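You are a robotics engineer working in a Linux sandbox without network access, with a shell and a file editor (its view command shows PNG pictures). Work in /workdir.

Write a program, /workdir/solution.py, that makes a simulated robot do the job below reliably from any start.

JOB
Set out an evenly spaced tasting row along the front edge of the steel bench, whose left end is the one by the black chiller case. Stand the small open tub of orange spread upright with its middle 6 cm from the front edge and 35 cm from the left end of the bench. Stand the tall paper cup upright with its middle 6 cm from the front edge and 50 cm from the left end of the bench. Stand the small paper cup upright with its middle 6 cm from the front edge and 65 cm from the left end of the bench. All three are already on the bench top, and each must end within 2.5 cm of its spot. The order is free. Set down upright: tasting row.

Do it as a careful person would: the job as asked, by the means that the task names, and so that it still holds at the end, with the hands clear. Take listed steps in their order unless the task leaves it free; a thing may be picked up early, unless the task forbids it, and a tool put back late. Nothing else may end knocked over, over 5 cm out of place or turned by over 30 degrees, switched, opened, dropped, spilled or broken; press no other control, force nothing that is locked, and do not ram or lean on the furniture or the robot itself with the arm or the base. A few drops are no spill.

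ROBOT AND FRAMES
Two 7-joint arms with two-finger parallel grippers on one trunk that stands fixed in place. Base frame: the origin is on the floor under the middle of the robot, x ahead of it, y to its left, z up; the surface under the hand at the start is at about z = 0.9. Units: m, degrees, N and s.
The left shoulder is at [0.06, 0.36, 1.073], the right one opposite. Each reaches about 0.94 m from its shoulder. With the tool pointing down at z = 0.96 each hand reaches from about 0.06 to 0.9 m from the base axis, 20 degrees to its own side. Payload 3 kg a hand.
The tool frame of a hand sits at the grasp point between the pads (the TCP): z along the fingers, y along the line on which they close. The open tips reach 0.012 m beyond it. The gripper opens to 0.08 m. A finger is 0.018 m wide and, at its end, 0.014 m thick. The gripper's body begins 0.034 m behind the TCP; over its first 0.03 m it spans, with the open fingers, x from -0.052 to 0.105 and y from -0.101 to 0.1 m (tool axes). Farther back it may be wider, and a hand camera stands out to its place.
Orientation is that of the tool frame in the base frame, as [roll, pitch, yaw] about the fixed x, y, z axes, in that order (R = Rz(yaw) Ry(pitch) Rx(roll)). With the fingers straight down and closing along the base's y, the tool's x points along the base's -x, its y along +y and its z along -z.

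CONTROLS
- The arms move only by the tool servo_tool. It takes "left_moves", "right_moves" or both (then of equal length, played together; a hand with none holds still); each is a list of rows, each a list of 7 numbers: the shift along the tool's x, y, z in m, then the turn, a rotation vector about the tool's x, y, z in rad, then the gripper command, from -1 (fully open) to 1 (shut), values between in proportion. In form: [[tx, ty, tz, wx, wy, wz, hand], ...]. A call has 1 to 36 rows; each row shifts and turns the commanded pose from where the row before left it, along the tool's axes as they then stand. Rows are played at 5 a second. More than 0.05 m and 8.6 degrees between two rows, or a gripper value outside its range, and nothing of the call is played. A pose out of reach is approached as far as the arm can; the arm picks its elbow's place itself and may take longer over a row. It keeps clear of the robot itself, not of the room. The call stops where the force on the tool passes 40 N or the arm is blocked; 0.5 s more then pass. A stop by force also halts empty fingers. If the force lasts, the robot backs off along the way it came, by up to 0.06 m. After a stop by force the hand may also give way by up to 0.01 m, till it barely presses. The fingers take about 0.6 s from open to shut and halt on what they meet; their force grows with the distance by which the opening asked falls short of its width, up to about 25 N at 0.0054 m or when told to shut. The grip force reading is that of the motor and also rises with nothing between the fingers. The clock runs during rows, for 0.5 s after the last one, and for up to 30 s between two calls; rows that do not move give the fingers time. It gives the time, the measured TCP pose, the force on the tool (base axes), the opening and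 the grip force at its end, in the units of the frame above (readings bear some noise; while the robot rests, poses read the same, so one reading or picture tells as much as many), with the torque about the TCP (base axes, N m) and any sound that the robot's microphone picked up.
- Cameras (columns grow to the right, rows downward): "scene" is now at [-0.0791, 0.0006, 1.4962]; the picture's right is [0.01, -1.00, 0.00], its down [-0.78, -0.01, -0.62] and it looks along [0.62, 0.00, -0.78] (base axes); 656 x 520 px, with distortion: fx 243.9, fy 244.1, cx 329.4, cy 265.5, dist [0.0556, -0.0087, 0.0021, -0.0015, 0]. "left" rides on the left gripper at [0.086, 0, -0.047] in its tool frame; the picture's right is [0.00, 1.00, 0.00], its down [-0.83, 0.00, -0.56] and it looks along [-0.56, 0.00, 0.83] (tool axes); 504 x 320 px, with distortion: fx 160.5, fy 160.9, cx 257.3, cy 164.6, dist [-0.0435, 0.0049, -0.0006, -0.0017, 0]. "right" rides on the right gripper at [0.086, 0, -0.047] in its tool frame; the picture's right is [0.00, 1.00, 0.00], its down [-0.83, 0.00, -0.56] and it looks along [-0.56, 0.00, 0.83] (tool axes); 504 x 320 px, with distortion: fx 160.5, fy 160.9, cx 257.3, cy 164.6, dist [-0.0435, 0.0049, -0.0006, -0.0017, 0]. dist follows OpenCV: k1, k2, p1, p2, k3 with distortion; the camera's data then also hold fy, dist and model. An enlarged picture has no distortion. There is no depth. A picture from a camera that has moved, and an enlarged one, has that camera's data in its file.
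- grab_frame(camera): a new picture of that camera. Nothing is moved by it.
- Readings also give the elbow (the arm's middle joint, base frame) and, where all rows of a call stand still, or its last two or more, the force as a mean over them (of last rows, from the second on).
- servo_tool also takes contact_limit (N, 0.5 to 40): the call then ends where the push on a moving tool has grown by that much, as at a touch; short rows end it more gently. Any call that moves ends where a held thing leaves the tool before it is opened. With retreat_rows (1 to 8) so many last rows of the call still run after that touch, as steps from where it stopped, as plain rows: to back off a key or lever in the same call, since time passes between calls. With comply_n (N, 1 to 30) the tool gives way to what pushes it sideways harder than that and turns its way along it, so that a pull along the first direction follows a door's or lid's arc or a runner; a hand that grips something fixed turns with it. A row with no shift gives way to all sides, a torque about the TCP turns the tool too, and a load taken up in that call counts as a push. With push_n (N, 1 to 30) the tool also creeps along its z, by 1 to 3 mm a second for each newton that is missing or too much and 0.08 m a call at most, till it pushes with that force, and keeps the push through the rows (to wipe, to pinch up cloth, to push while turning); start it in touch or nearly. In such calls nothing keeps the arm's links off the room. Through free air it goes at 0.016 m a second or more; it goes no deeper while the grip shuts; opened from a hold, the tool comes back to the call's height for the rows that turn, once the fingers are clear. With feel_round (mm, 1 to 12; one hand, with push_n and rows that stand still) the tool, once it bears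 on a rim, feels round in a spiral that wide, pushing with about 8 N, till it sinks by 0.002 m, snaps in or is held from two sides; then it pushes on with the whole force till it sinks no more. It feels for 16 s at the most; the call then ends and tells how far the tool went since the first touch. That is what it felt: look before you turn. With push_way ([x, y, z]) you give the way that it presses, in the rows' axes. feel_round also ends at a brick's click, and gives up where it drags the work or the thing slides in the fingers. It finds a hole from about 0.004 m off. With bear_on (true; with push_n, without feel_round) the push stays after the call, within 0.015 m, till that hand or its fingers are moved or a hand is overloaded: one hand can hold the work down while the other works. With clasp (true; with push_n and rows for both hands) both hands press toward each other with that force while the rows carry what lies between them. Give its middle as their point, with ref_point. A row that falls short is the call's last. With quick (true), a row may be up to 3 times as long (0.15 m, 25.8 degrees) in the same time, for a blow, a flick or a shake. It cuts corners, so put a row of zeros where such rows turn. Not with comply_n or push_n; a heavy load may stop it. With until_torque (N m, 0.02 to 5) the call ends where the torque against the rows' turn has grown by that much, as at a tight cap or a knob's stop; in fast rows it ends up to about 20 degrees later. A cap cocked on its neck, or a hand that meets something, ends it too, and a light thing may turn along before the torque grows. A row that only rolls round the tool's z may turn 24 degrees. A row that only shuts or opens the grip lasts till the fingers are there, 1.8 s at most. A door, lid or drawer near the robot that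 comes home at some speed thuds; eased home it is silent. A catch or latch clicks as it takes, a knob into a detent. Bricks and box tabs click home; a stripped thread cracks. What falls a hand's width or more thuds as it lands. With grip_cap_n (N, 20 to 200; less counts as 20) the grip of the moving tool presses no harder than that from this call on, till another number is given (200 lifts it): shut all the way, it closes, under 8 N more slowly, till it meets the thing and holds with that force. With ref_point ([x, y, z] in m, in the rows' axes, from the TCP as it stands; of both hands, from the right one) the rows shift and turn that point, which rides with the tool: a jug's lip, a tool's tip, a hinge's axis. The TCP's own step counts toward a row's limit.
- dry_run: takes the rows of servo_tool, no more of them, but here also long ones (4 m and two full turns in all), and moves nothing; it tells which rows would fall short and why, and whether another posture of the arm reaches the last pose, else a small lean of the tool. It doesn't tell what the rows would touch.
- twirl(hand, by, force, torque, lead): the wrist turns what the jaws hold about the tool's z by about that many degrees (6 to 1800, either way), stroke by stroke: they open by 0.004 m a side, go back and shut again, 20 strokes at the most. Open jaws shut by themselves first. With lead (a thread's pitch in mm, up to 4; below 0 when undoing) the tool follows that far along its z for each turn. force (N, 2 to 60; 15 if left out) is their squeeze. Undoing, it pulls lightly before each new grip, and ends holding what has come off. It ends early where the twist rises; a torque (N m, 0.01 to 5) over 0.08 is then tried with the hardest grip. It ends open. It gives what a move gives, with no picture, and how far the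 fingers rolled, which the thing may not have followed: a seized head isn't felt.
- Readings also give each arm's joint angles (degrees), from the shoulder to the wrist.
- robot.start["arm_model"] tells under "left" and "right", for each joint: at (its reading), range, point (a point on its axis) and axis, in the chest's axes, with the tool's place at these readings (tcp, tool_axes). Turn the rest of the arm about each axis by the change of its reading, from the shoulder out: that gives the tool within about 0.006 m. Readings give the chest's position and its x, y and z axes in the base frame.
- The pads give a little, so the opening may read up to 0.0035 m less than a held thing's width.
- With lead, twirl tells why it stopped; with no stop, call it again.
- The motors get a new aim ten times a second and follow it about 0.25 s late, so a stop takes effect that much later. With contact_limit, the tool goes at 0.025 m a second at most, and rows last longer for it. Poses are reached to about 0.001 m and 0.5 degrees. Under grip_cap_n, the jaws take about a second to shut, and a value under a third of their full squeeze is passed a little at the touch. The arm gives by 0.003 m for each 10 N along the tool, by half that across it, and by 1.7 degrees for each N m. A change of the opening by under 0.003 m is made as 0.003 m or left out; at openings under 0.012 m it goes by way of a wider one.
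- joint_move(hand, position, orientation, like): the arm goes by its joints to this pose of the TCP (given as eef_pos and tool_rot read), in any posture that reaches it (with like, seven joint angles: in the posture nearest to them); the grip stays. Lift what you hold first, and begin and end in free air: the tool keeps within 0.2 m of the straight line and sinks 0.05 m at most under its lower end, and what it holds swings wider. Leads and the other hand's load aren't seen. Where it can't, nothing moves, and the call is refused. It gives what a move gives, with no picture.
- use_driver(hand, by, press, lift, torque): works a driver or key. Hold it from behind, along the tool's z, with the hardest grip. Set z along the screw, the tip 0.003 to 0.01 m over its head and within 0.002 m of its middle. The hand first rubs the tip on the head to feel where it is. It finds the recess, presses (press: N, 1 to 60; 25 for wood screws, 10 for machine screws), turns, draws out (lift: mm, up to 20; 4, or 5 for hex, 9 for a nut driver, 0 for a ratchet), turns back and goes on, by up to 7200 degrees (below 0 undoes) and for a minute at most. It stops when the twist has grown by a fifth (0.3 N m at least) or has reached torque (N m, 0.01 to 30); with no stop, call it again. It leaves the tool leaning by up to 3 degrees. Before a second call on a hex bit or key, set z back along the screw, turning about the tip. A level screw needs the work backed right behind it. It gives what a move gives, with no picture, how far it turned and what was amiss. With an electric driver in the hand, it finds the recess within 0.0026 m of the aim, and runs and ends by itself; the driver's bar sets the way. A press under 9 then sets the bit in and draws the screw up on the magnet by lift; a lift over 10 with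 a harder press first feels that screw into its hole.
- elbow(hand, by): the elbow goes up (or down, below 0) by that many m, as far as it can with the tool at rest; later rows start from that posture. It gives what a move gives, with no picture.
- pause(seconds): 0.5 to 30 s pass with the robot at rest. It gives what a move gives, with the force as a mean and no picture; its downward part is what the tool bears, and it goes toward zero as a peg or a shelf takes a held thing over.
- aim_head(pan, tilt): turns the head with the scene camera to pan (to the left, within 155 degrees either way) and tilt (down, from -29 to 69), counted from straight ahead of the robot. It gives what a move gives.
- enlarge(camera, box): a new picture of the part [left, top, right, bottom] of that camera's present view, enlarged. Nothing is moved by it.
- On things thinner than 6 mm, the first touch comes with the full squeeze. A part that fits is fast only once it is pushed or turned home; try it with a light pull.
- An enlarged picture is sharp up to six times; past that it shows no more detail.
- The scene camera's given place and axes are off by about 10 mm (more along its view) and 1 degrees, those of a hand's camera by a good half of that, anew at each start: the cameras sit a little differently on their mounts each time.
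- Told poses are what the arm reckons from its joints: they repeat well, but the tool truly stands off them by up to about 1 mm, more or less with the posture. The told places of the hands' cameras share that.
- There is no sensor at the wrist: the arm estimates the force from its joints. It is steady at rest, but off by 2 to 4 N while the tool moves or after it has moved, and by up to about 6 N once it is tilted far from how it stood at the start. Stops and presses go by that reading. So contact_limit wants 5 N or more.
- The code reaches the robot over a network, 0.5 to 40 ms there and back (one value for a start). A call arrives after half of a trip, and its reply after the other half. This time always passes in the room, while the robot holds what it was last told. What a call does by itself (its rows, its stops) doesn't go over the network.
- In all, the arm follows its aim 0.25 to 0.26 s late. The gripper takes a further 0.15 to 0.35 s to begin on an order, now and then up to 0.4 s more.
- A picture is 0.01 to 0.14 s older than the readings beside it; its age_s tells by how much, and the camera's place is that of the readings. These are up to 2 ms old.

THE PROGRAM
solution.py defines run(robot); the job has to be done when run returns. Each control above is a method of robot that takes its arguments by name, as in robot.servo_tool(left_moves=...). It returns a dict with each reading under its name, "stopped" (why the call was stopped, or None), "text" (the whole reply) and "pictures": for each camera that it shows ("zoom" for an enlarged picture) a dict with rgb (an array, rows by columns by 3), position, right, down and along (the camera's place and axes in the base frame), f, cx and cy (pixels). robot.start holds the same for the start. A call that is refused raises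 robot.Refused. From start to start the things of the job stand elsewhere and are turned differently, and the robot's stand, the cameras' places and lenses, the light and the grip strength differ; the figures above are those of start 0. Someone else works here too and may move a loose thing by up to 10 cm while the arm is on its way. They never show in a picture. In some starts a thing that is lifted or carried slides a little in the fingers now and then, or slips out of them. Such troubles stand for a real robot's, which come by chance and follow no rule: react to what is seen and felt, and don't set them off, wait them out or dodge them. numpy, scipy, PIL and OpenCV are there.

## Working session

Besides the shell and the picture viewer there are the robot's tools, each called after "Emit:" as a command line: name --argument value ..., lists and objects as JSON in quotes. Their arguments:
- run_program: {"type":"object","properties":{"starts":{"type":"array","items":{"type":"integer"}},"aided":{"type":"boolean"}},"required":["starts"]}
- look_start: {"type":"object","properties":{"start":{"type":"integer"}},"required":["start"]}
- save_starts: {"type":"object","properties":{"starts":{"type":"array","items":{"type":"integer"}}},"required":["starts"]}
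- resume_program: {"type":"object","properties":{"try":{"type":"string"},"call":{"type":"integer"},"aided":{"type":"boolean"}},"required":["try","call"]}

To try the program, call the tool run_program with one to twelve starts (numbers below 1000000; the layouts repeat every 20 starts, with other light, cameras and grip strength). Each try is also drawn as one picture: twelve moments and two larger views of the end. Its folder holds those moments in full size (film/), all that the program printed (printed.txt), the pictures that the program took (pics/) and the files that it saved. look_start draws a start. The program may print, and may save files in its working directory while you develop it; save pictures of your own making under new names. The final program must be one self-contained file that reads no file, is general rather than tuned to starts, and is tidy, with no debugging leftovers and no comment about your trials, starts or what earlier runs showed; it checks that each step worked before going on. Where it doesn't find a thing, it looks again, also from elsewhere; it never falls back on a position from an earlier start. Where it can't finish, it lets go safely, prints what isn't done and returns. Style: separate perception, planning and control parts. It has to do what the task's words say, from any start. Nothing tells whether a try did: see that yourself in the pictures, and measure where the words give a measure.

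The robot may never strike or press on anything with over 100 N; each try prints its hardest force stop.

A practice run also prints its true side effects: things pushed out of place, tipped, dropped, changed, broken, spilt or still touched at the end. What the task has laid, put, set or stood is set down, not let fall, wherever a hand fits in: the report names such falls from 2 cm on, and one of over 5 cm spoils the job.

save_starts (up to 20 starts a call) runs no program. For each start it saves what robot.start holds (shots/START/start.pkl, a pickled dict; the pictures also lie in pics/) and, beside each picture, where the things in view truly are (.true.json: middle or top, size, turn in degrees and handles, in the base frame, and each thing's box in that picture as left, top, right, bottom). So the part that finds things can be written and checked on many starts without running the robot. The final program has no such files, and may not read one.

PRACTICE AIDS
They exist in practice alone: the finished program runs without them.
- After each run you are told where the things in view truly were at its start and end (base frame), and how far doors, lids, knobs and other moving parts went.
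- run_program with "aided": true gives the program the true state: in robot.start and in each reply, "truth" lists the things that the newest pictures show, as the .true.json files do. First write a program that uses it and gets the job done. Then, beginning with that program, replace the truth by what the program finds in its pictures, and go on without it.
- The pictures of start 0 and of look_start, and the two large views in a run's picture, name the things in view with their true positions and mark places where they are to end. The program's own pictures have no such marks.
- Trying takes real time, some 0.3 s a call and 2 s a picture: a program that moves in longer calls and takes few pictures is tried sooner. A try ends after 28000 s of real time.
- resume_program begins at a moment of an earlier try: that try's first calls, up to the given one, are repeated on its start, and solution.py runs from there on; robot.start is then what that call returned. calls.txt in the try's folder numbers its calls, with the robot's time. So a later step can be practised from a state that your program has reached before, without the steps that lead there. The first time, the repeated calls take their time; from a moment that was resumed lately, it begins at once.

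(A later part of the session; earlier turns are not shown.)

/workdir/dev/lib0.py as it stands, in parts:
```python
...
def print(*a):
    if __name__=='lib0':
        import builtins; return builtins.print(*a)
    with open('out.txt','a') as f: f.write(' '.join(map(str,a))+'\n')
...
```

```bash
cd /workdir && sed -n 420,820p solution.py
```

```text
def clearance(thing, route, heading, others):
    """The least gap that the held thing and the gripper's body leave to the others on a route."""
    centres = np.concatenate([np.linspace(a, b, 30) for a, b in zip(route, route[1:])])
    held = pinch_pose(thing, np.zeros(2), heading, 0.0)
    underside = held.position[2] + BODY_BACK - BODY_Y[1] * np.sin(np.radians(thing.lean))
    gaps = [np.inf]
    for other, place in others.items():
        level = min(thing.height + LIFT, other.height)
        gaps.append(distance(centres, place).min() - thing.radius_at(level) - other.radius_at(level))
        if other.height > underside - 0.01:
            local = (place - centres - held.position[:2]) @ held.rotation[:2, :2]
            nearest = np.clip(local, (BODY_X[0], BODY_Y[0]), (BODY_X[1], BODY_Y[1]))
            gaps.append(distance(local, nearest).min() - other.radius)
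    return min(gaps)


class Move(NamedTuple):
    thing: Thing
    heading: float
    route: list         # of the thing's centre


def front_places(bench):
    """Places on the front strip of the bench, for detours and for putting a thing aside."""
    return [bench.point(u, v) for u in np.arange(FROM_FRONT, 0.21, 0.045) for v in np.arange(0.25, 0.9, 0.06)]


def possible_moves(thing, target, places, bench):
    """Ways to take the thing to target without touching the others, best first."""
    start = places[thing]
    others = {other: place for other, place in places.items() if other is not thing}
    vias = sorted(front_places(bench), key=lambda via: distance(start, via) + distance(via, target))
    routes = [[start, target]] + [[start, via, target] for via in vias]
    ranked = []
    for turn in (0, 25, -25, 50, -45, 80):
        heading = bench.inward + turn * OUTSIDE[thing.hand]
        room = min(clearance(thing, [end, end], heading, others) for end in (start, target))
        if room < -0.003:
            continue
        route = next((route for route in routes
                      if clearance(thing, route, heading, others) >= min(MARGIN, room - 0.002)), None)
        if route is not None:
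            ranked.append((room < MARGIN, Move(thing, heading, route)))
    return [move for _, move in sorted(ranked, key=lambda entry: entry[0])]


def next_moves(pending, places, bench):
    """Lists of moves that bring the job on, best first: to a spot, else out of a pending thing's way."""
    def free(layout):
        return {thing for thing in pending if possible_moves(thing, bench.spot(thing), layout, bench)}

    free_now = free(places)
    for thing in sorted(pending, key=lambda t: len(free_now - free({**places, t: bench.spot(t)}))):
        yield possible_moves(thing, bench.spot(thing), places, bench)
    asides = [(thing, place) for thing in THINGS for place in front_places(bench)]
    for thing, place in sorted(asides, key=lambda aside: distance(places[aside[0]], aside[1])):
        gaps = [distance(place, places[other]) for other in THINGS if other is not thing]
        if min(gaps) > 0.14 and free({**places, thing: place}) - free_now:
            yield possible_moves(thing, place, places, bench)


# ------------------------------------------------------------------ control

SHUT = 1.0
JAWS_OPEN = 0.032
GRIP_CAP = 30
TOUCH = 6
ROW_TIME = 0.2


def rows_between(start, end, shares, grip):
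    """Servo rows along the straight way between two poses, cut at these shares of it."""
    turn = Rotation.from_matrix(start.rotation.T @ end.rotation).as_rotvec()
    rows = []
    for before, after in zip(shares, shares[1:]):
        axes = start.rotation @ Rotation.from_rotvec(before * turn).as_matrix()
        shift = axes.T @ (end.position - start.position)
        rows.append([*((after - before) * np.concatenate([shift, turn])).tolist(), grip])
    return rows


class Arm:
    """One arm; aim is the pose that it was last commanded to."""

    def __init__(self, robot, hand):
        self.robot, self.hand = robot, hand
        self.reading = robot.start
        self.aim = self.measured()
        self.grip = -1.0

    def measured(self):
        rotation = Rotation.from_euler("xyz", self.reading[f"{self.hand}_tool_rot"], degrees=True)
        return Pose(np.array(self.reading[f"{self.hand}_eef_pos"], float), rotation.as_matrix())

    def opening(self):
        return self.reading[f"{self.hand}_opening"]

    def holds_wall(self):
        return self.grip == SHUT and self.opening() > 0.0007

    def _play(self, rows, **options):
        """Plays the rows; False if a call was stopped or fell short."""
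        for first in range(0, len(rows), 36):
            self.reading = self.robot.servo_tool(**{f"{self.hand}_moves": rows[first:first + 36]}, **options)
            if self.reading["stopped"] or "out of reach" in self.reading["text"]:
                self.aim = self.measured()
                return False
        return True

    def move(self, pose, speed=0.15, touch=None):
        """Goes straight to the pose, or till it is pushed with touch newtons; True if it got there."""
        angle = np.degrees(Rotation.from_matrix(self.aim.rotation.T @ pose.rotation).magnitude())
        count = int(max(distance(self.aim.position, pose.position) / (speed * ROW_TIME), angle / 5)) + 1
        shares = np.linspace(0, 1, count + 1)
        if touch is None:
            shares = (1 - np.cos(np.pi * shares)) / 2
        rows = rows_between(self.aim, pose, [*shares, 1.0], self.grip)
        self.aim = pose
        if not self._play(rows, **({} if touch is None else {"contact_limit": touch})):
            return False
        if distance(self.measured().position, pose.position) > 0.008:
            self.aim = self.measured()
            return False
        return True

    def reaches(self, poses):
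        rows = [row for start, end in zip([self.aim] + poses, poses)
                for row in rows_between(start, end, [0, 0.5, 1], self.grip)]
        return "fall short" not in self.robot.dry_run(**{f"{self.hand}_moves": rows})["text"]

    def set_jaws(self, opening):
        self.grip = 1.0 - opening / 0.04
        self._play([[0.0] * 6 + [self.grip]] * 5, grip_cap_n=GRIP_CAP)

    def trim_height(self):
        """Takes out what the tool's measured height is off from its aim."""
        wanted = self.aim
        error = wanted.position[2] - self.measured().position[2]
        if 0.0005 < abs(error) < 0.003:
            self.move(wanted.raised(error))

    def rise(self, top):
        """Draws the tool back along its fingers till it is at travel height or above."""
        if self.aim.position[2] < top + TRAVEL_HEIGHT - 0.001:
            self.move(above(self.aim, top), 0.08)

    def travel(self, pose, top):
        """Goes over the things to a pose at travel height or above; True if it got there."""
        self.rise(top)
        if self.aim.position[2] < top + TRAVEL_HEIGHT - 0.02:
            raise Trouble(f"the {self.hand} hand cannot rise")
        arrived = self.move(pose)
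        if self.reading["stopped"]:
            raise Trouble(f"the {self.hand} hand was stopped on its way")
        return arrived

    def feel_down(self, lowest):
        """Sinks slowly till a touch is confirmed at one height; False if it got to lowest instead."""
        last = np.inf
        while not self.move(self.aim.raised(lowest - self.aim.position[2]), 0.008, TOUCH):
            z = self.aim.position[2]
            if last - z < 0.001 or z - lowest < 0.003:
                return True
            last = z
        return False


# ------------------------------------------------------------- the sequence

class TastingRow:
    """The job: what is known of the bench and the things, and the steps that set them out."""

    def __init__(self, robot):
        self.robot = robot
        self.arms = {hand: Arm(robot, hand) for hand in OUTSIDE}
        self.cameras = {name: Camera(robot, name) for name in ("left", "right", "scene")}
        self.top = NOMINAL_TOP
        self.bench = None
        self.places = {}
        self.failed_pinches = []

    def unfinished(self):
        return [thing for thing in THINGS if self.bench is None or thing not in self.places
                or distance(self.places[thing], self.bench.spot(thing)) > ON_SPOT]

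    def park(self, hand):
        pose = park_pose(hand, self.top)
        if distance(self.arms[hand].aim.position, pose.position) > 0.01:
            self.arms[hand].travel(pose, self.top)

    def working_arm(self, hand):
        """That hand's arm, with the other one out of its way."""
        self.park("left" if hand == "right" else "right")
        return self.arms[hand]

    def overview(self, pan):
        """Rough places of the things, as the head sees them with both hands parked."""
        for hand in self.arms:
            self.park(hand)
        self.robot.aim_head(pan=pan, tilt=42)
        return likely_places(self.cameras["scene"].enlarged([180, 150, 476, 385]), self.top)

    def find(self, thing, guess):
        """Measures where the thing stands upright, looking from more places till it shows."""
        arm, camera = self.working_arm(thing.hand), self.cameras[thing.hand]

        def sights():
            if guess is not None:
                for pose in [None] + search_poses(thing, guess, self.top):
                    yield pose, guess
            for pan in (0, 20, -20):
                for place in self.overview(pan)[thing]:
                    for pose in search_poses(thing, place, self.top)[:2]:
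                        yield pose, place

        self.places.pop(thing, None)
        for pose, place in sights():
            if pose is not None:
                arm.travel(pose, self.top)
            ring = camera.search(thing, place, self.top)
            if ring is not None:
                self.places[thing] = ring.centre
                return
        raise Trouble(f"the {thing.name} is not seen standing upright")

    def calibrate(self, thing):
        """Corrects a hand camera's mount from views of one thing."""
        camera = self.cameras[thing.hand]
        for _ in range(4):
            rings = []
            for pose in look_poses(thing, self.places[thing], self.top):
                self.working_arm(thing.hand).travel(pose, self.top)
                rings.append(camera.measure(thing, self.places[thing], self.top, 0.045))
            rings = [ring for ring in rings if ring is not None]
            fit = fit_mount(rings, thing, self.top) if len(rings) >= 3 else None
            if fit is not None:
                mount, self.places[thing] = fit
                camera.correct(mount)
                return
            self.find(thing, self.places[thing])
        raise Trouble(f"the views of the {thing.name} do not agree")

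    def sight_bench(self, pose):
        self.working_arm("left").travel(pose, self.top)
        return find_bench(self.cameras["left"].view(), list(self.places.values()), self.top)

    def first_sight_of_bench(self):
        for pose in outlook_poses(self.top):
            bench = self.sight_bench(pose)
            if bench is not None:
                return bench
        raise Trouble("the bench's front left corner is not seen")

    def feel_top(self, bench):
        """Touches the bench at a free place for the height of its top."""
        arm = self.working_arm("left")
        free = max((bench.point(0.07, v) for v in (0.22, 0.32, 0.42)),
                   key=lambda xy: distance(list(self.places.values()), xy).min())
        arm.travel(down_pose(free, self.top + TRAVEL_HEIGHT, bench.inward - 90), self.top)
        arm.set_jaws(JAWS_OPEN)
        arm.move(arm.aim.raised(TIP + 0.03 - TRAVEL_HEIGHT), 0.025, TOUCH)
        if not arm.feel_down(self.top + TIP - 0.03):
            raise Trouble("the bench's top is not felt")
        self.top = arm.measured().position[2] - TIP

    def measure_bench(self, rough):
        sightings = []
        for pose in bench_poses(rough, self.top):
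            bench = self.sight_bench(pose)
            if bench is not None:
                sightings.append(bench)
            self.bench = agreed_bench(sightings)
            if self.bench is not None:
                return
        raise Trouble("the views of the bench's edges do not agree")

    def survey(self):
        for thing, guesses in self.overview(0).items():
            self.find(thing, guesses[0] if guesses else None)
        rough = self.first_sight_of_bench()
        self.feel_top(rough)
        tub, tall_cup, small_cup = THINGS
        self.calibrate(tub)
        self.measure_bench(rough)
        self.calibrate(tall_cup)
        self.confirm(small_cup)

    def look_again(self, thing):
        """Measures the thing from where the hand is; False if it is no longer near its place."""
        ring = self.cameras[thing.hand].measure(thing, self.places[thing], self.top, 0.015)
        if ring is not None:
            self.places[thing] = ring.centre
        return ring is not None

    def choose_move(self):
        """The best next move that the arm reaches; a heading that failed twice comes last."""
        for moves in next_moves(self.unfinished(), self.places, self.bench):
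            for move in sorted(moves, key=lambda m: self.failed_pinches.count((m.thing, m.heading)) // 2):
                low = [pinch_pose(move.thing, centre, move.heading, self.top).raised(-0.005)
                       for centre in move.route]
                way = [above(low[0], self.top), *low, above(low[-1], self.top)]
                if self.working_arm(move.thing.hand).reaches(way):
                    return move
        raise Trouble("there is no free way to a spot")

    def line_up(self, thing, heading):
        """Brings the open jaws just over the wall, by eye; returns the pinch pose, or None."""
        arm = self.arms[thing.hand]
        pose = pinch_pose(thing, self.places[thing], heading, self.top)
        if not (arm.travel(above(pose, self.top), self.top) and self.look_again(thing)):
            return None
        pose = pinch_pose(thing, self.places[thing], heading, self.top)
        for _ in range(4):
            if not (arm.move(pose.backed(thing.bite + OVER_RIM), 0.025, TOUCH + 2) and self.look_again(thing)):
                return None
            aimed_at, pose = pose, pinch_pose(thing, self.places[thing], heading, self.top)
            if distance(aimed_at.position, pose.position) < LINED_UP:
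                return pose
        return None

    def pinch(self, thing, heading):
        """Closes the jaws on the thing's wall; True if they hold it."""
        arm = self.arms[thing.hand]
        if abs(arm.opening() - JAWS_OPEN) > 0.003:
            arm.set_jaws(JAWS_OPEN)
        pose = self.line_up(thing, heading)
        if pose is None or not arm.move(pose, 0.025, TOUCH):
            return False
        arm.trim_height()
        arm.set_jaws(0.0)
        return arm.holds_wall()

    def carry(self, move):
        """Lifts the thing and takes it along the route, for as long as it sits firm in the jaws."""
        arm = self.arms[move.thing.hand]
        if not (arm.move(arm.aim.raised(LIFT), 0.02) and arm.holds_wall()):
            return
        firm = arm.opening()
        for start, end in zip(move.route, move.route[1:]):
            for centre in np.linspace(start, end, int(distance(start, end) / 0.08) + 2)[1:]:
                pose = pinch_pose(move.thing, centre, move.heading, self.top).raised(LIFT)
                if not arm.move(pose, 0.05) or abs(arm.opening() - firm) > 0.0015:
                    return

    def let_go(self, arm, rest_z):
        """Sets down what the arm holds, whose tool is at rest_z when it stands, and draws back."""
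        if arm.holds_wall():
            arm.feel_down(rest_z - 0.001)
        if arm.grip == SHUT:
            arm.set_jaws(JAWS_OPEN)
        arm.rise(self.top)

    def transfer(self, move):
        """One try at a move; ends by measuring where the thing stands."""
        thing = move.thing
        arm = self.arms[thing.hand]
        held = pinch_pose(thing, np.zeros(2), move.heading, self.top).position
        guess = self.places[thing]
        try:
            if self.pinch(thing, move.heading):
                del self.places[thing]
                self.carry(move)
                guess = arm.aim.position[:2] - held[:2]
            else:
                self.failed_pinches.append((thing, move.heading))
        finally:
            self.let_go(arm, held[2])
        self.find(thing, guess)

    def confirm(self, thing):
        """Measures the thing anew from close by."""
        place = self.places[thing]
        self.working_arm(thing.hand).travel(look_poses(thing, place, self.top)[-1], self.top)
        if not self.look_again(thing):
            self.find(thing, place)

    def do(self):
        self.survey()
        for _ in range(30):
            if self.unfinished():
                self.transfer(self.choose_move())
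            if not self.unfinished():
                for thing in reversed(THINGS):
                    self.confirm(thing)
                if not self.unfinished():
                    return
        raise Trouble("too many tries")


def run(robot):
    job = TastingRow(robot)
    for step in (job.do, lambda: job.park("left"), lambda: job.park("right")):
        try:
            step()
        except (Trouble, robot.Refused) as trouble:
            print(f"Stopped: {trouble}.")
    left_over = job.unfinished()
    for thing in left_over:
        print(f"Not done: the {thing.name} is not confirmed upright on its spot.")
    if not left_over:
        print("The tasting row is set out.")
```

```bash
cd /workdir && for s in 22; do cat runs/013_start$s/calls.txt | awk '{printf "%s | ", $0} NR%4==0{print ""}'; done; ls runs/013_start22 runs/013_start22/film; ls runs/013_start22/pics | wc -l
```

```text
1 1.9 s servo_tool | 2 4.2 s servo_tool | 3 5.4 s aim_head | 4 5.4 s enlarge | 
5 6.0 s grab_frame | 6 6.0 s enlarge | 7 7.0 s enlarge | 8 7.2 s grab_frame | 
9 7.2 s enlarge | 10 8.0 s enlarge | 11 8.2 s grab_frame | 12 8.3 s enlarge | 
13 8.9 s enlarge | 14 9.9 s servo_tool | 15 9.9 s grab_frame | 16 14.3 s servo_tool | 
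17 16.6 s servo_tool | 18 23.0 s servo_tool | 19 27.7 s servo_tool | 20 28.9 s servo_tool | 
21 31.8 s servo_tool | 22 36.1 s servo_tool | 23 36.1 s grab_frame | 24 36.1 s enlarge | 
25 38.3 s servo_tool | 26 38.3 s grab_frame | 27 38.4 s enlarge | 28 43.0 s servo_tool | 
29 43.0 s grab_frame | 30 43.1 s enlarge | 31 45.0 s servo_tool | 32 45.0 s grab_frame | 
33 45.1 s enlarge | 34 50.0 s servo_tool | 35 50.0 s grab_frame | 36 51.6 s servo_tool | 
37 51.6 s grab_frame | 38 53.9 s servo_tool | 39 57.2 s servo_tool | 40 57.2 s grab_frame | 
41 57.2 s enlarge | 42 59.3 s servo_tool | 43 59.3 s grab_frame | 44 59.4 s enlarge | 
45 64.0 s servo_tool | 46 64.0 s grab_frame | 47 64.1 s enlarge | 48 66.0 s servo_tool | 
49 66.0 s grab_frame | 50 66.1 s enlarge | 51 68.6 s servo_tool | 52 68.6 s grab_frame | 
53 68.6 s enlarge | 54 73.0 s servo_tool | 55 73.0 s dry_run | 56 77.5 s servo_tool | 
57 77.6 s grab_frame | 58 77.6 s enlarge | 59 83.4 s servo_tool | 60 83.4 s grab_frame | 
61 83.4 s enlarge | 62 85.0 s servo_tool | 63 86.9 s servo_tool | 64 88.6 s servo_tool | 
65 90.9 s servo_tool | 66 93.0 s servo_tool | 67 95.3 s servo_tool | 68 95.4 s grab_frame | 
69 95.4 s enlarge | 70 95.7 s enlarge | 71 95.8 s dry_run | 72 96.7 s servo_tool | 
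73 96.7 s grab_frame | 74 96.7 s enlarge | 75 102.5 s servo_tool | 76 102.5 s grab_frame | 
77 102.6 s enlarge | 78 104.2 s servo_tool | 79 106.1 s servo_tool | 80 107.8 s servo_tool | 
81 109.5 s servo_tool | 82 111.2 s servo_tool | 83 114.2 s servo_tool | 84 116.1 s servo_tool | 
85 118.6 s servo_tool | 86 118.6 s grab_frame | 87 118.6 s enlarge | 88 118.9 s enlarge | 
89 123.5 s servo_tool | 90 123.6 s dry_run | 91 125.7 s servo_tool | 92 130.2 s servo_tool | 
93 130.2 s grab_frame | 94 130.2 s enlarge | 95 133.0 s servo_tool | 96 133.0 s grab_frame | 
97 133.0 s enlarge | 98 134.8 s servo_tool | 99 135.8 s servo_tool | 100 137.7 s servo_tool | 
101 139.4 s servo_tool | 102 141.0 s servo_tool | 103 143.0 s servo_tool | 104 144.5 s servo_tool | 
105 144.5 s grab_frame | 106 144.5 s enlarge | 107 144.9 s enlarge | 108 144.9 s dry_run | 
109 145.9 s servo_tool | 110 145.9 s grab_frame | 111 145.9 s enlarge | 112 148.7 s servo_tool | 
113 148.7 s grab_frame | 114 148.7 s enlarge | 115 150.5 s servo_tool | 116 152.4 s servo_tool | 
117 154.2 s servo_tool | 118 155.8 s servo_tool | 119 157.7 s servo_tool | 120 159.2 s servo_tool | 
121 159.3 s grab_frame | 122 159.3 s enlarge | 123 159.6 s enlarge | 124 159.7 s dry_run | 
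125 160.8 s servo_tool | 126 160.8 s grab_frame | 127 160.9 s enlarge | 128 163.7 s servo_tool | 
129 163.7 s grab_frame | 130 163.7 s enlarge | 131 165.5 s servo_tool | 132 167.6 s servo_tool | 
133 169.3 s servo_tool | 134 171.2 s servo_tool | 135 173.2 s servo_tool | 136 176.1 s servo_tool | 
137 178.0 s servo_tool | 138 179.7 s servo_tool | 139 179.7 s grab_frame | 140 179.8 s enlarge | 
141 180.1 s enlarge | 142 180.2 s dry_run | 143 183.3 s servo_tool | 144 183.3 s grab_frame | 
145 183.3 s enlarge | 146 187.9 s servo_tool | 147 187.9 s grab_frame | 148 187.9 s enlarge | 
149 189.7 s servo_tool | 150 190.6 s servo_tool | 151 192.7 s servo_tool | 152 194.4 s servo_tool | 
153 196.8 s servo_tool | 154 199.1 s servo_tool | 155 201.4 s servo_tool | 156 204.3 s servo_tool | 
157 206.2 s servo_tool | 158 208.6 s servo_tool | 159 208.6 s grab_frame | 160 208.6 s enlarge | 
161 208.8 s enlarge | 162 210.1 s servo_tool | 163 210.2 s grab_frame | 164 210.2 s enlarge | 
165 211.9 s servo_tool | 166 211.9 s grab_frame | 167 212.0 s enlarge | 168 216.4 s servo_tool | 
169 220.7 s servo_tool | 170 220.7 s grab_frame | 171 220.7 s enlarge | 172 225.1 s servo_tool | 
runs/013_start22:
calls.txt
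film
film.png
pics
printed.txt
solution.py

runs/013_start22/film:
00_0s.png
01_23s.png
02_36s.png
03_57s.png
04_73s.png
05_95s.png
06_110s.png
07_130s.png
08_145s.png
09_173s.png
10_194s.png
11_225s.png
164
```

View /workdir/runs/013_start22/film.png

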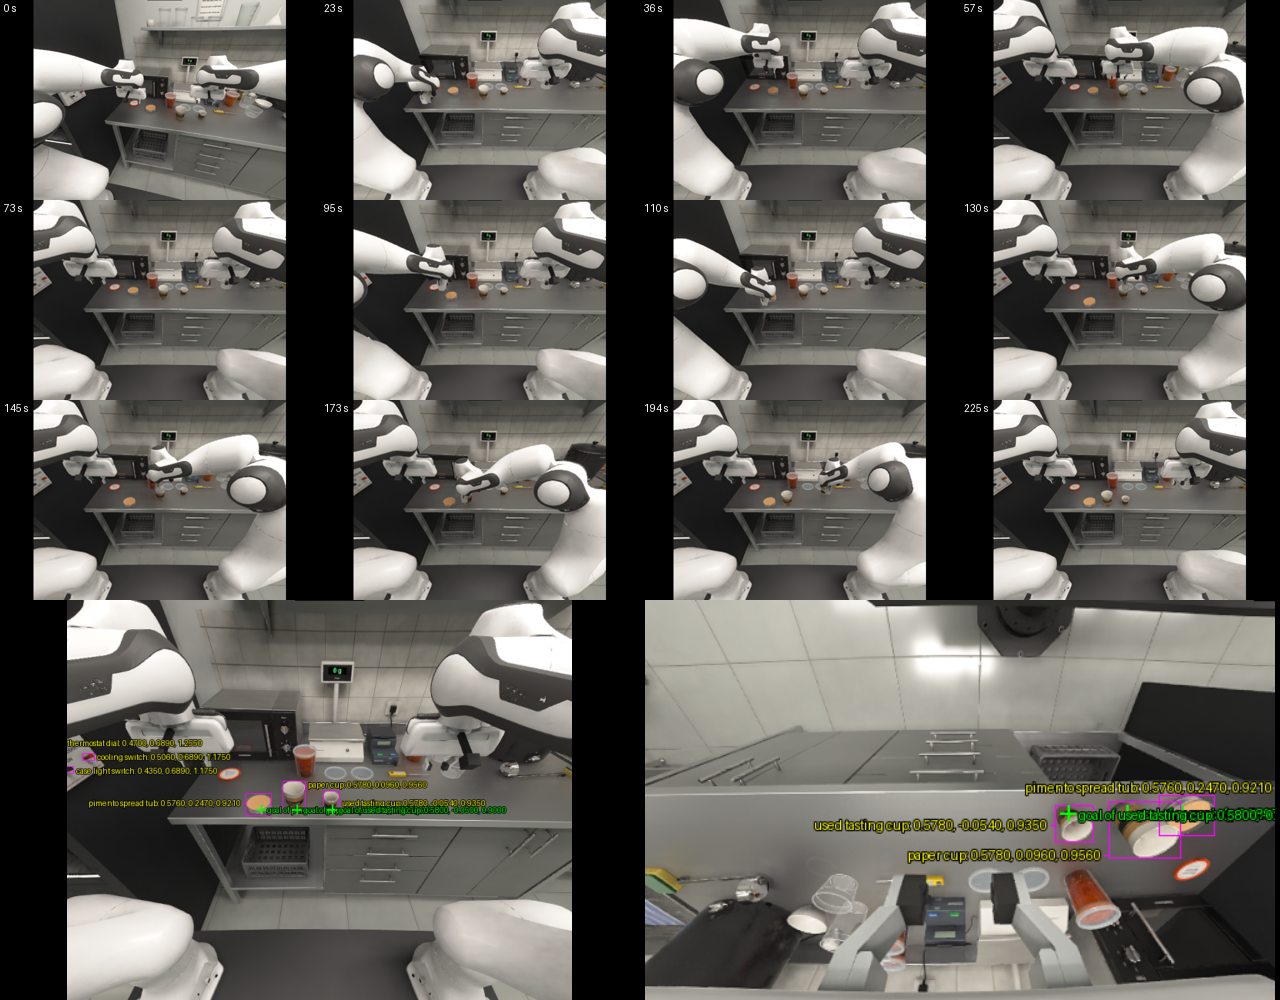

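```bash
cd /workdir && python3 - <<'E'
import re,glob,json,os
for s in range(20,30):
    d=f'runs/013_start{s}'
    calls=[l.split() for l in open(d+'/calls.txt')]
    seq=[(int(c[0]),float(c[1]),c[3]) for c in calls]
    idx=[i for i,c in enumerate(seq) if c[2]=='dry_run']+[len(seq)]
    print('==',s)
    for a,b in zip(idx,idx[1:]):
        out=[]
        for i in range(a,b):
            n,t,k=seq[i]
            if k=='servo_tool': out.append(f's{t-seq[i-1][1]:.1f}')
            elif k=='grab_frame': out.append(f'G{n}')
            elif k=='enlarge': out.append('e')
            elif k=='aim_head': out.append('HEAD')
        print('  ',seq[a][0],' '.join(out))
E
ls runs/013_start22/pics | head -20
```

```text
== 20
   55 s4.4 G57 e s5.7 G60 e s2.4 G63 e e
   66 s1.2 G68 e s5.8 G71 e s1.6 s0.9 s2.0 s1.7 s2.1 s2.2 s2.7 s1.2 s2.0 s2.5 G83 e e s4.7
   87 s2.1 s4.6 G90 e s2.8 G93 e s1.8 s1.9 s1.7 s2.4 s2.3 s2.3 s2.9 s2.0 s1.7 G104 e e
   107 s3.3 G109 e s4.6 G112 e s1.8 s0.9 s1.9 s1.8 s2.0 s1.9 s2.0 G121 e e
   124 s0.9 G126 e s4.6 G129 e s1.6 s1.9 s1.8 s1.9 s1.9 s2.0 s3.1 s2.1 s2.2 G140 e e s1.3 G144 e s1.8 G147 e s4.3 s4.4 G151 e s4.4
== 21
   55 s4.3 G57 e s5.8 G60 e s1.5 s0.9 s2.7 s1.7 s2.1 s2.1 s2.2 s2.9 s1.9 s2.5 G72 e e s4.4
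   76 s2.9 s4.5 G79 e s2.8 G82 e s1.6 G85 e e
   88 s1.4 G90 e s2.7 G93 e s1.8 s2.5 s1.7 s2.3 s2.3 s2.3 s2.9 s1.9 s1.7 G104 e e
   107 s2.9 G109 e s4.5 G112 e s1.5 s0.9 s2.7 s1.7 s2.3 s2.3 s2.9 s1.7 s2.3 G123 e e s1.3 G127 e s1.8 G130 e s4.4 s4.3 G134 e s4.3
== 22
   55 s4.5 G57 e s5.8 G60 e s1.6 s1.9 s1.7 s2.3 s2.1 s2.3 G68 e e
   71 s0.9 G73 e s5.8 G76 e s1.6 s1.9 s1.7 s1.7 s1.7 s3.0 s1.9 s2.5 G86 e e s4.6
   90 s2.1 s4.5 G93 e s2.8 G96 e s1.8 s1.0 s1.9 s1.7 s1.6 s2.0 s1.5 G105 e e
   108 s1.0 G110 e s2.8 G113 e s1.8 s1.9 s1.8 s1.6 s1.9 s1.5 G121 e e
   124 s1.1 G126 e s2.8 G129 e s1.8 s2.1 s1.7 s1.9 s2.0 s2.9 s1.9 s1.7 G139 e e
   142 s3.1 G144 e s4.6 G147 e s1.8 s0.9 s2.1 s1.7 s2.4 s2.3 s2.3 s2.9 s1.9 s2.4 G159 e e s1.3 G163 e s1.7 G166 e s4.4 s4.3 G170 e s4.4
== 23
   55 s4.5 G57 e s5.8 G60 e s1.6 s2.6 s1.7 s1.9 s1.9 s2.0 s2.9 s1.9 s2.6 G71 e e s4.6
   75 s2.9 s4.5 G78 e s2.8 G81 e s1.6 s0.9 s2.5 s1.8 s2.1 s2.1 s2.1 s3.0 s1.9 s1.7 G93 e e
   96 s3.3 G98 e s4.5 G101 e s1.6 s0.9 s2.6 s1.7 s2.3 s2.4 s2.3 s2.9 s1.9 s2.4 G113 e e s1.3 G117 e s1.8 G120 e s4.4 s4.3 G124 e s4.4
== 24
   55 s4.5 G57 e s5.7 G60 e s1.6 s1.9 s1.7 s1.7 s2.1 s2.3 G68 e e
   71 s0.9 G73 e s5.7 G76 e s2.3 G79 e e
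   82 s1.5 G84 e s5.8 G87 e s1.6 s0.9 s1.9 s1.7 s2.3 s2.3 s2.8 s1.2 s1.9 s2.5 G99 e e s4.4
   103 s2.1 s4.5 G106 e s2.7 G109 e s1.7 s0.9 s1.9 s1.7 s2.4 s2.3 s2.3 s2.9 s1.9 s1.7 G121 e e
   124 s3.1 G126 e s4.6 G129 e s1.5 s0.9 s2.1 s1.8 s2.1 s2.1 s2.1 s2.9 s1.9 s2.3 G141 e e s1.3 G145 e s1.8 G148 e s4.4 s4.3 G152 e s4.4
== 25
   55 s4.3 G57 e s5.7 G60 e s1.6 s0.9 s1.9 s1.8 s2.1 s2.1 s2.1 s2.1 s3.0 s1.1 s1.9 s2.5 G74 e e s4.3
   78 s2.2 s4.5 G81 e s2.8 G84 e s1.8 s1.9 s1.7 s2.1 s2.1 s2.1 s2.9 s2.3 s1.7 G95 e e
   98 s3.3 G100 e s4.6 G103 e s1.6 s0.9 s1.9 s1.7 s2.3 s2.3 s2.3 s2.9 s2.0 s2.3 G115 e e s1.3 G119 e s2.0 G122 e s4.3 s4.3 G126 e s4.3
== 26
   55 s4.5 G57 e s5.8 G60 e s1.6 s0.9 s2.7 s1.7 s2.1 s1.9 s1.9 s2.9 s1.9 s2.5 G72 e e s4.5
   76 s3.2 s4.5 G79 e s2.7 G82 e s1.5 s2.5 s1.7 s2.3 s2.3 s3.0 s1.8 s1.8 G92 e e
   95 s3.1 G97 e s4.5 G100 e s1.5 s0.9 s2.5 s1.7 s1.9 s1.9 s1.9 G109 e e
   112 s1.0 G114 e s4.5 G117 e s1.6 s0.9 s2.5 s1.7 s2.3 s2.3 s2.9 s1.9 s2.3 G128 e e s1.4 G132 e s1.7 G135 e s4.4 s4.3 G139 e s4.4
== 27
   55 s4.6 G57 e s5.8 G60 e s1.6 s1.9 s1.7 s1.9 s1.9 s1.9 s2.9 s2.0 s2.5 G71 e e s4.6
   75 s2.3 s4.5 G78 e s2.8 G81 e s1.6 G84 e e
   87 s1.3 G89 e s2.8 G92 e s1.6 s1.9 s1.7 s2.1 s2.1 s2.1 s2.9 s2.0 s1.7 G103 e e
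   106 s2.9 G108 e s4.6 G111 e s1.6 s0.9 s1.9 s1.7 s1.9 s1.9 s1.9 s2.9 s1.9 s2.3 G123 e e s1.4 G127 e s1.8 G130 e s4.4 s4.3 G134 e s4.4
== 28
   55 s4.6 G57 e s5.8 G60 e s2.5 G63 e e
   66 s1.2 G68 e s5.9 G71 e s1.6 s0.9 s2.8 s1.7 s2.0 s1.9 s3.0 s1.9 s2.5 G82 e e s4.6
   86 s2.9 s4.6 G89 e s2.9 G92 e s1.9 s0.9 s2.6 s1.7 s2.1 s2.2 s2.1 s3.0 s1.9 s1.8 G104 e e
   107 s3.1 G109 e s4.6 G112 e s1.6 s2.5 s1.8 s2.1 s2.2 s2.1 s3.0 s1.9 s2.4 G123 e e s1.4 G127 e s2.0 G130 e s4.4 s4.4 G134 e s4.4
== 29
   59 s4.3 G61 e s5.7 G64 e s1.6 s1.0 s1.9 s1.7 s1.9 s1.9 s1.9 s3.0 s1.9 s2.5 G76 e e s4.3
   80 s2.2 s4.5 G83 e s2.8 G86 e s1.6 s1.9 s1.7 s1.9 s1.9 s2.0 s2.9 s1.9 s1.7 G97 e e
   100 s2.9 G102 e s4.5 G105 e s1.6 s0.9 s1.9 s1.7 s2.0 s1.9 s1.9 s2.9 s1.9 s2.3 G117 e e s1.4 G121 e s1.9 G124 e s4.3 s4.4 G128 e s4.4
000_left.json
000_left.png
000_right.json
000_right.png
000_scene.json
000_scene.png
005_zoom.json
005_zoom.png
006_left.json
006_left.png
007_zoom.json
007_zoom.png
008_zoom.json
008_zoom.png
009_right.json
009_right.png
010_zoom.json
010_zoom.png
011_zoom.json
011_zoom.png
```

```bash
cd /workdir && ls runs/013_start20/pics | grep -E "left|right" | grep png | tr '\n' ' '; echo; python3 - <<'E'
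import json,glob,sys
sys.path.insert(0,'/workdir')
import numpy as np, cv2
from PIL import Image
import solution as S
def pics(s):
    return sorted(p for p in glob.glob(f'runs/013_start{s}/pics/*.png') if ('left' in p.split('/')[-1] or 'right' in p.split('/')[-1]) and not p.split('/')[-1].startswith('000'))
for s in (20,):
    calls=[l.split() for l in open(f'runs/013_start{s}/calls.txt')]
    print([c[0] for c in calls if c[3]=='grab_frame'])
    print(open(pics(s)[0].replace('.png','.json')).read()[:600])
E
```

```text
000_left.png 000_right.png 006_left.png 009_right.png 012_right.png 016_left.png 028_left.png 031_left.png 035_left.png 038_left.png 042_left.png 044_left.png 048_right.png 051_right.png 055_right.png 058_right.png 061_right.png 067_left.png 071_left.png 074_left.png 079_left.png 083_left.png 098_left.png 106_right.png 110_right.png 123_right.png 129_right.png 132_right.png 142_right.png 148_right.png 151_right.png 164_right.png 168_right.png 171_right.png 176_left.png 
['5', '8', '11', '15', '23', '26', '29', '32', '35', '37', '40', '43', '46', '49', '52', '57', '60', '63', '68', '71', '83', '90', '93', '104', '109', '112', '121', '126', '129', '140', '144', '147', '151']
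{"position": [0.2942, 0.3004, 1.2873], "right": [0.0014, 1.0, -0.0004], "down": [0.8283, -0.0009, 0.5603], "along": [0.5603, -0.0011, -0.8283], "f": 160.5, "cx": 257.3, "cy": 164.6, "fy": 160.9, "dist": [-0.0435, 0.0049, -0.0006, -0.0017, 0], "model": "radial", "age_s": 0.047}
```

```bash
cd /workdir && python3 - <<'E'
import json,glob,sys
import numpy as np, cv2
from PIL import Image
def pics(s):
    return sorted(p for p in glob.glob(f'runs/013_start{s}/pics/*.png') if ('left' in p.split('/')[-1] or 'right' in p.split('/')[-1]) and not p.split('/')[-1].startswith('000'))
def pic(s,n):
    calls=[int(l.split()[0]) for l in open(f'runs/013_start{s}/calls.txt') if l.split()[3]=='grab_frame']
    im=np.array(Image.open(pics(s)[calls.index(n)]).convert('RGB'))[20:300,90:420].copy()
    cv2.putText(im,f'{s}:{n}',(4,18),0,0.6,(255,255,0),2)
    return im
rows=[[(20,57),(20,60),(20,63),(20,71)],[(21,79),(21,82),(21,85),(21,93)],[(24,73),(24,76),(24,79),(24,87)],[(27,78),(27,81),(27,84),(27,92)],[(28,57),(28,60),(28,63),(28,71)]]
Image.fromarray(np.vstack([np.hstack([pic(*x) for x in r]) for r in rows])).save('dev/retry_a.png')
rows=[[(22,60),(22,68),(22,96),(22,105)],[(22,113),(22,121),(20,112),(20,121)],[(24,60),(24,68),(26,100),(26,109)]]
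Image.fromarray(np.vstack([np.hstack([pic(*x) for x in r]) for r in rows])).save('dev/retry_b.png')
E
rm -rf __pycache__
```

```text
(no output)
```

View /workdir/dev/retry_a.png

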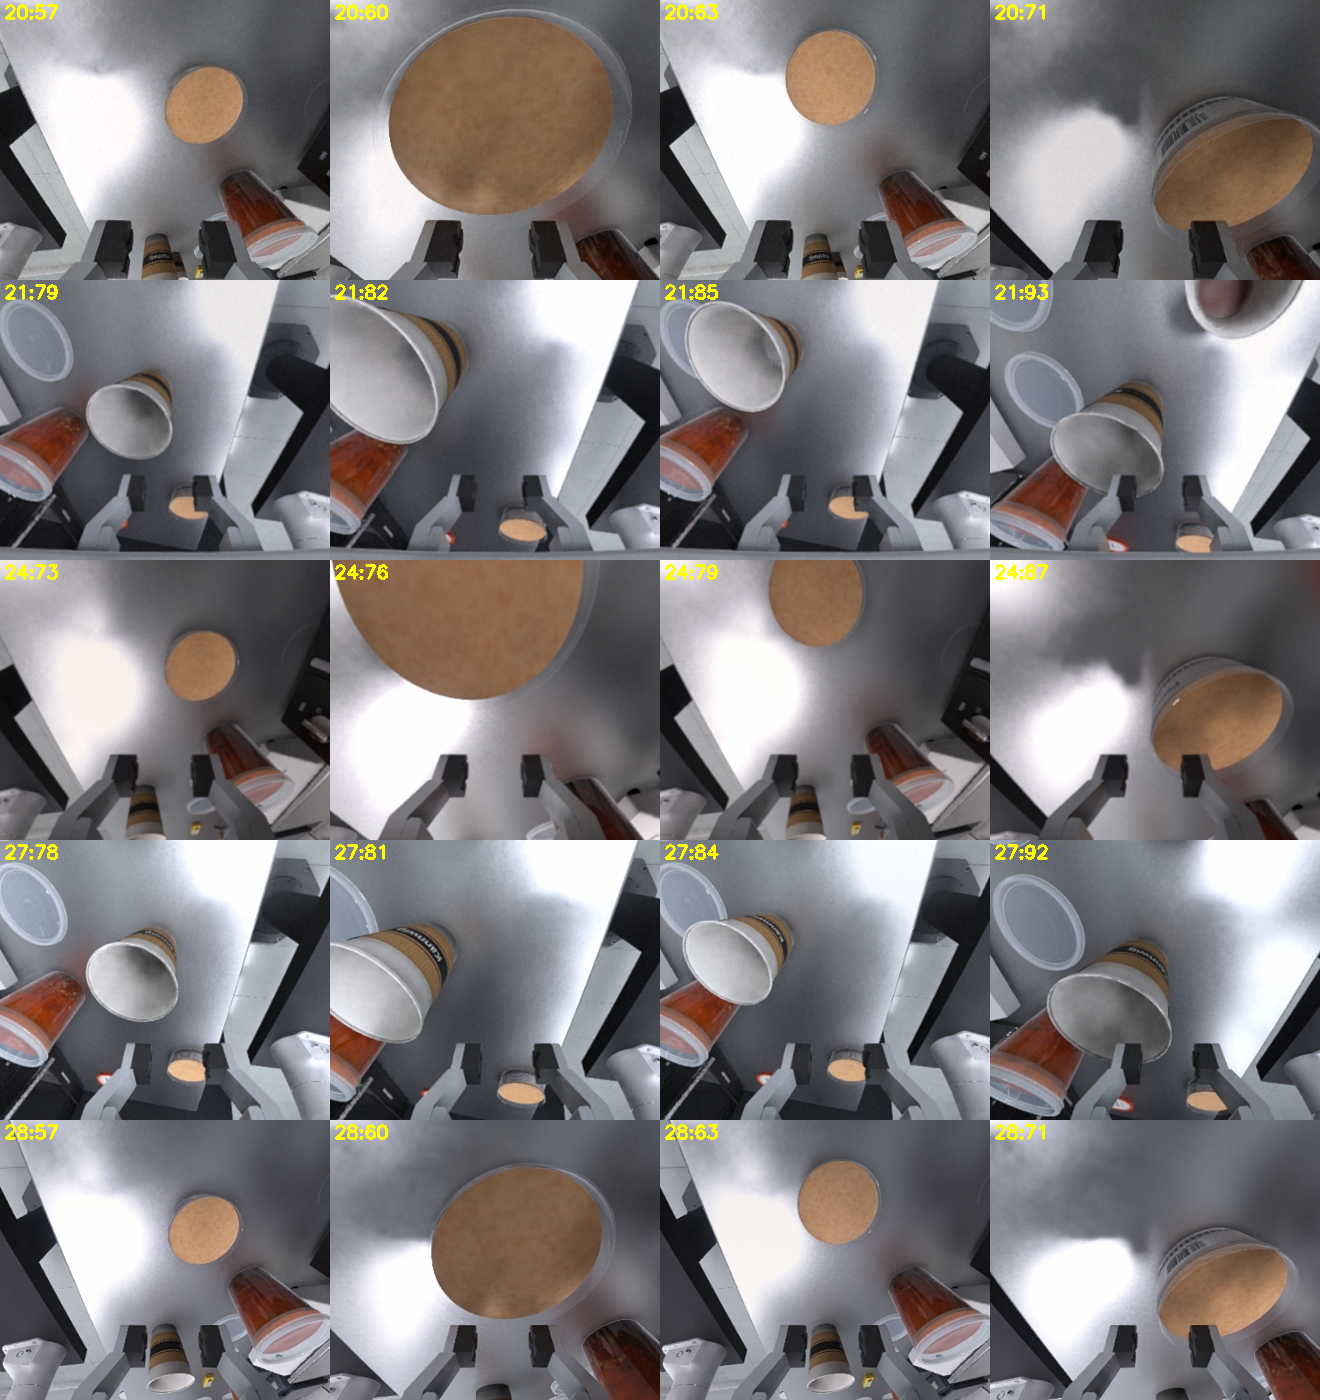

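View /workdir/dev/retry_b.png

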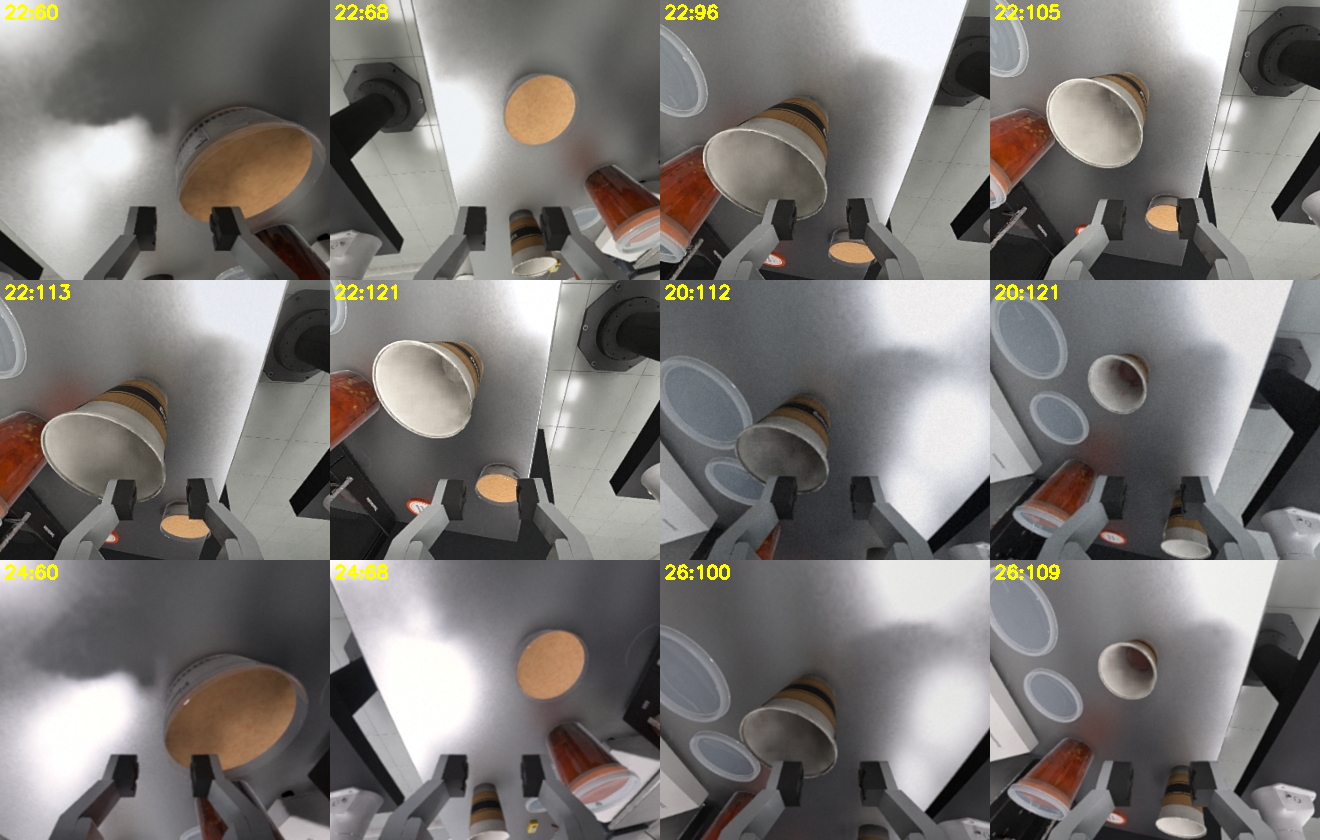

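```bash
cd /workdir && for s in 20 21 22 23 24 25 26 27 28 29; do cmp solution.py runs/013_start$s/solution.py || echo differs $s; done; python3 -c "import ast;ast.parse(open('solution.py').read());print('parses')"; grep -nE "truth|open\(|pickle|imwrite|\.save" solution.py || echo "no aids, no files"
```

```text
parses
no aids, no files
```

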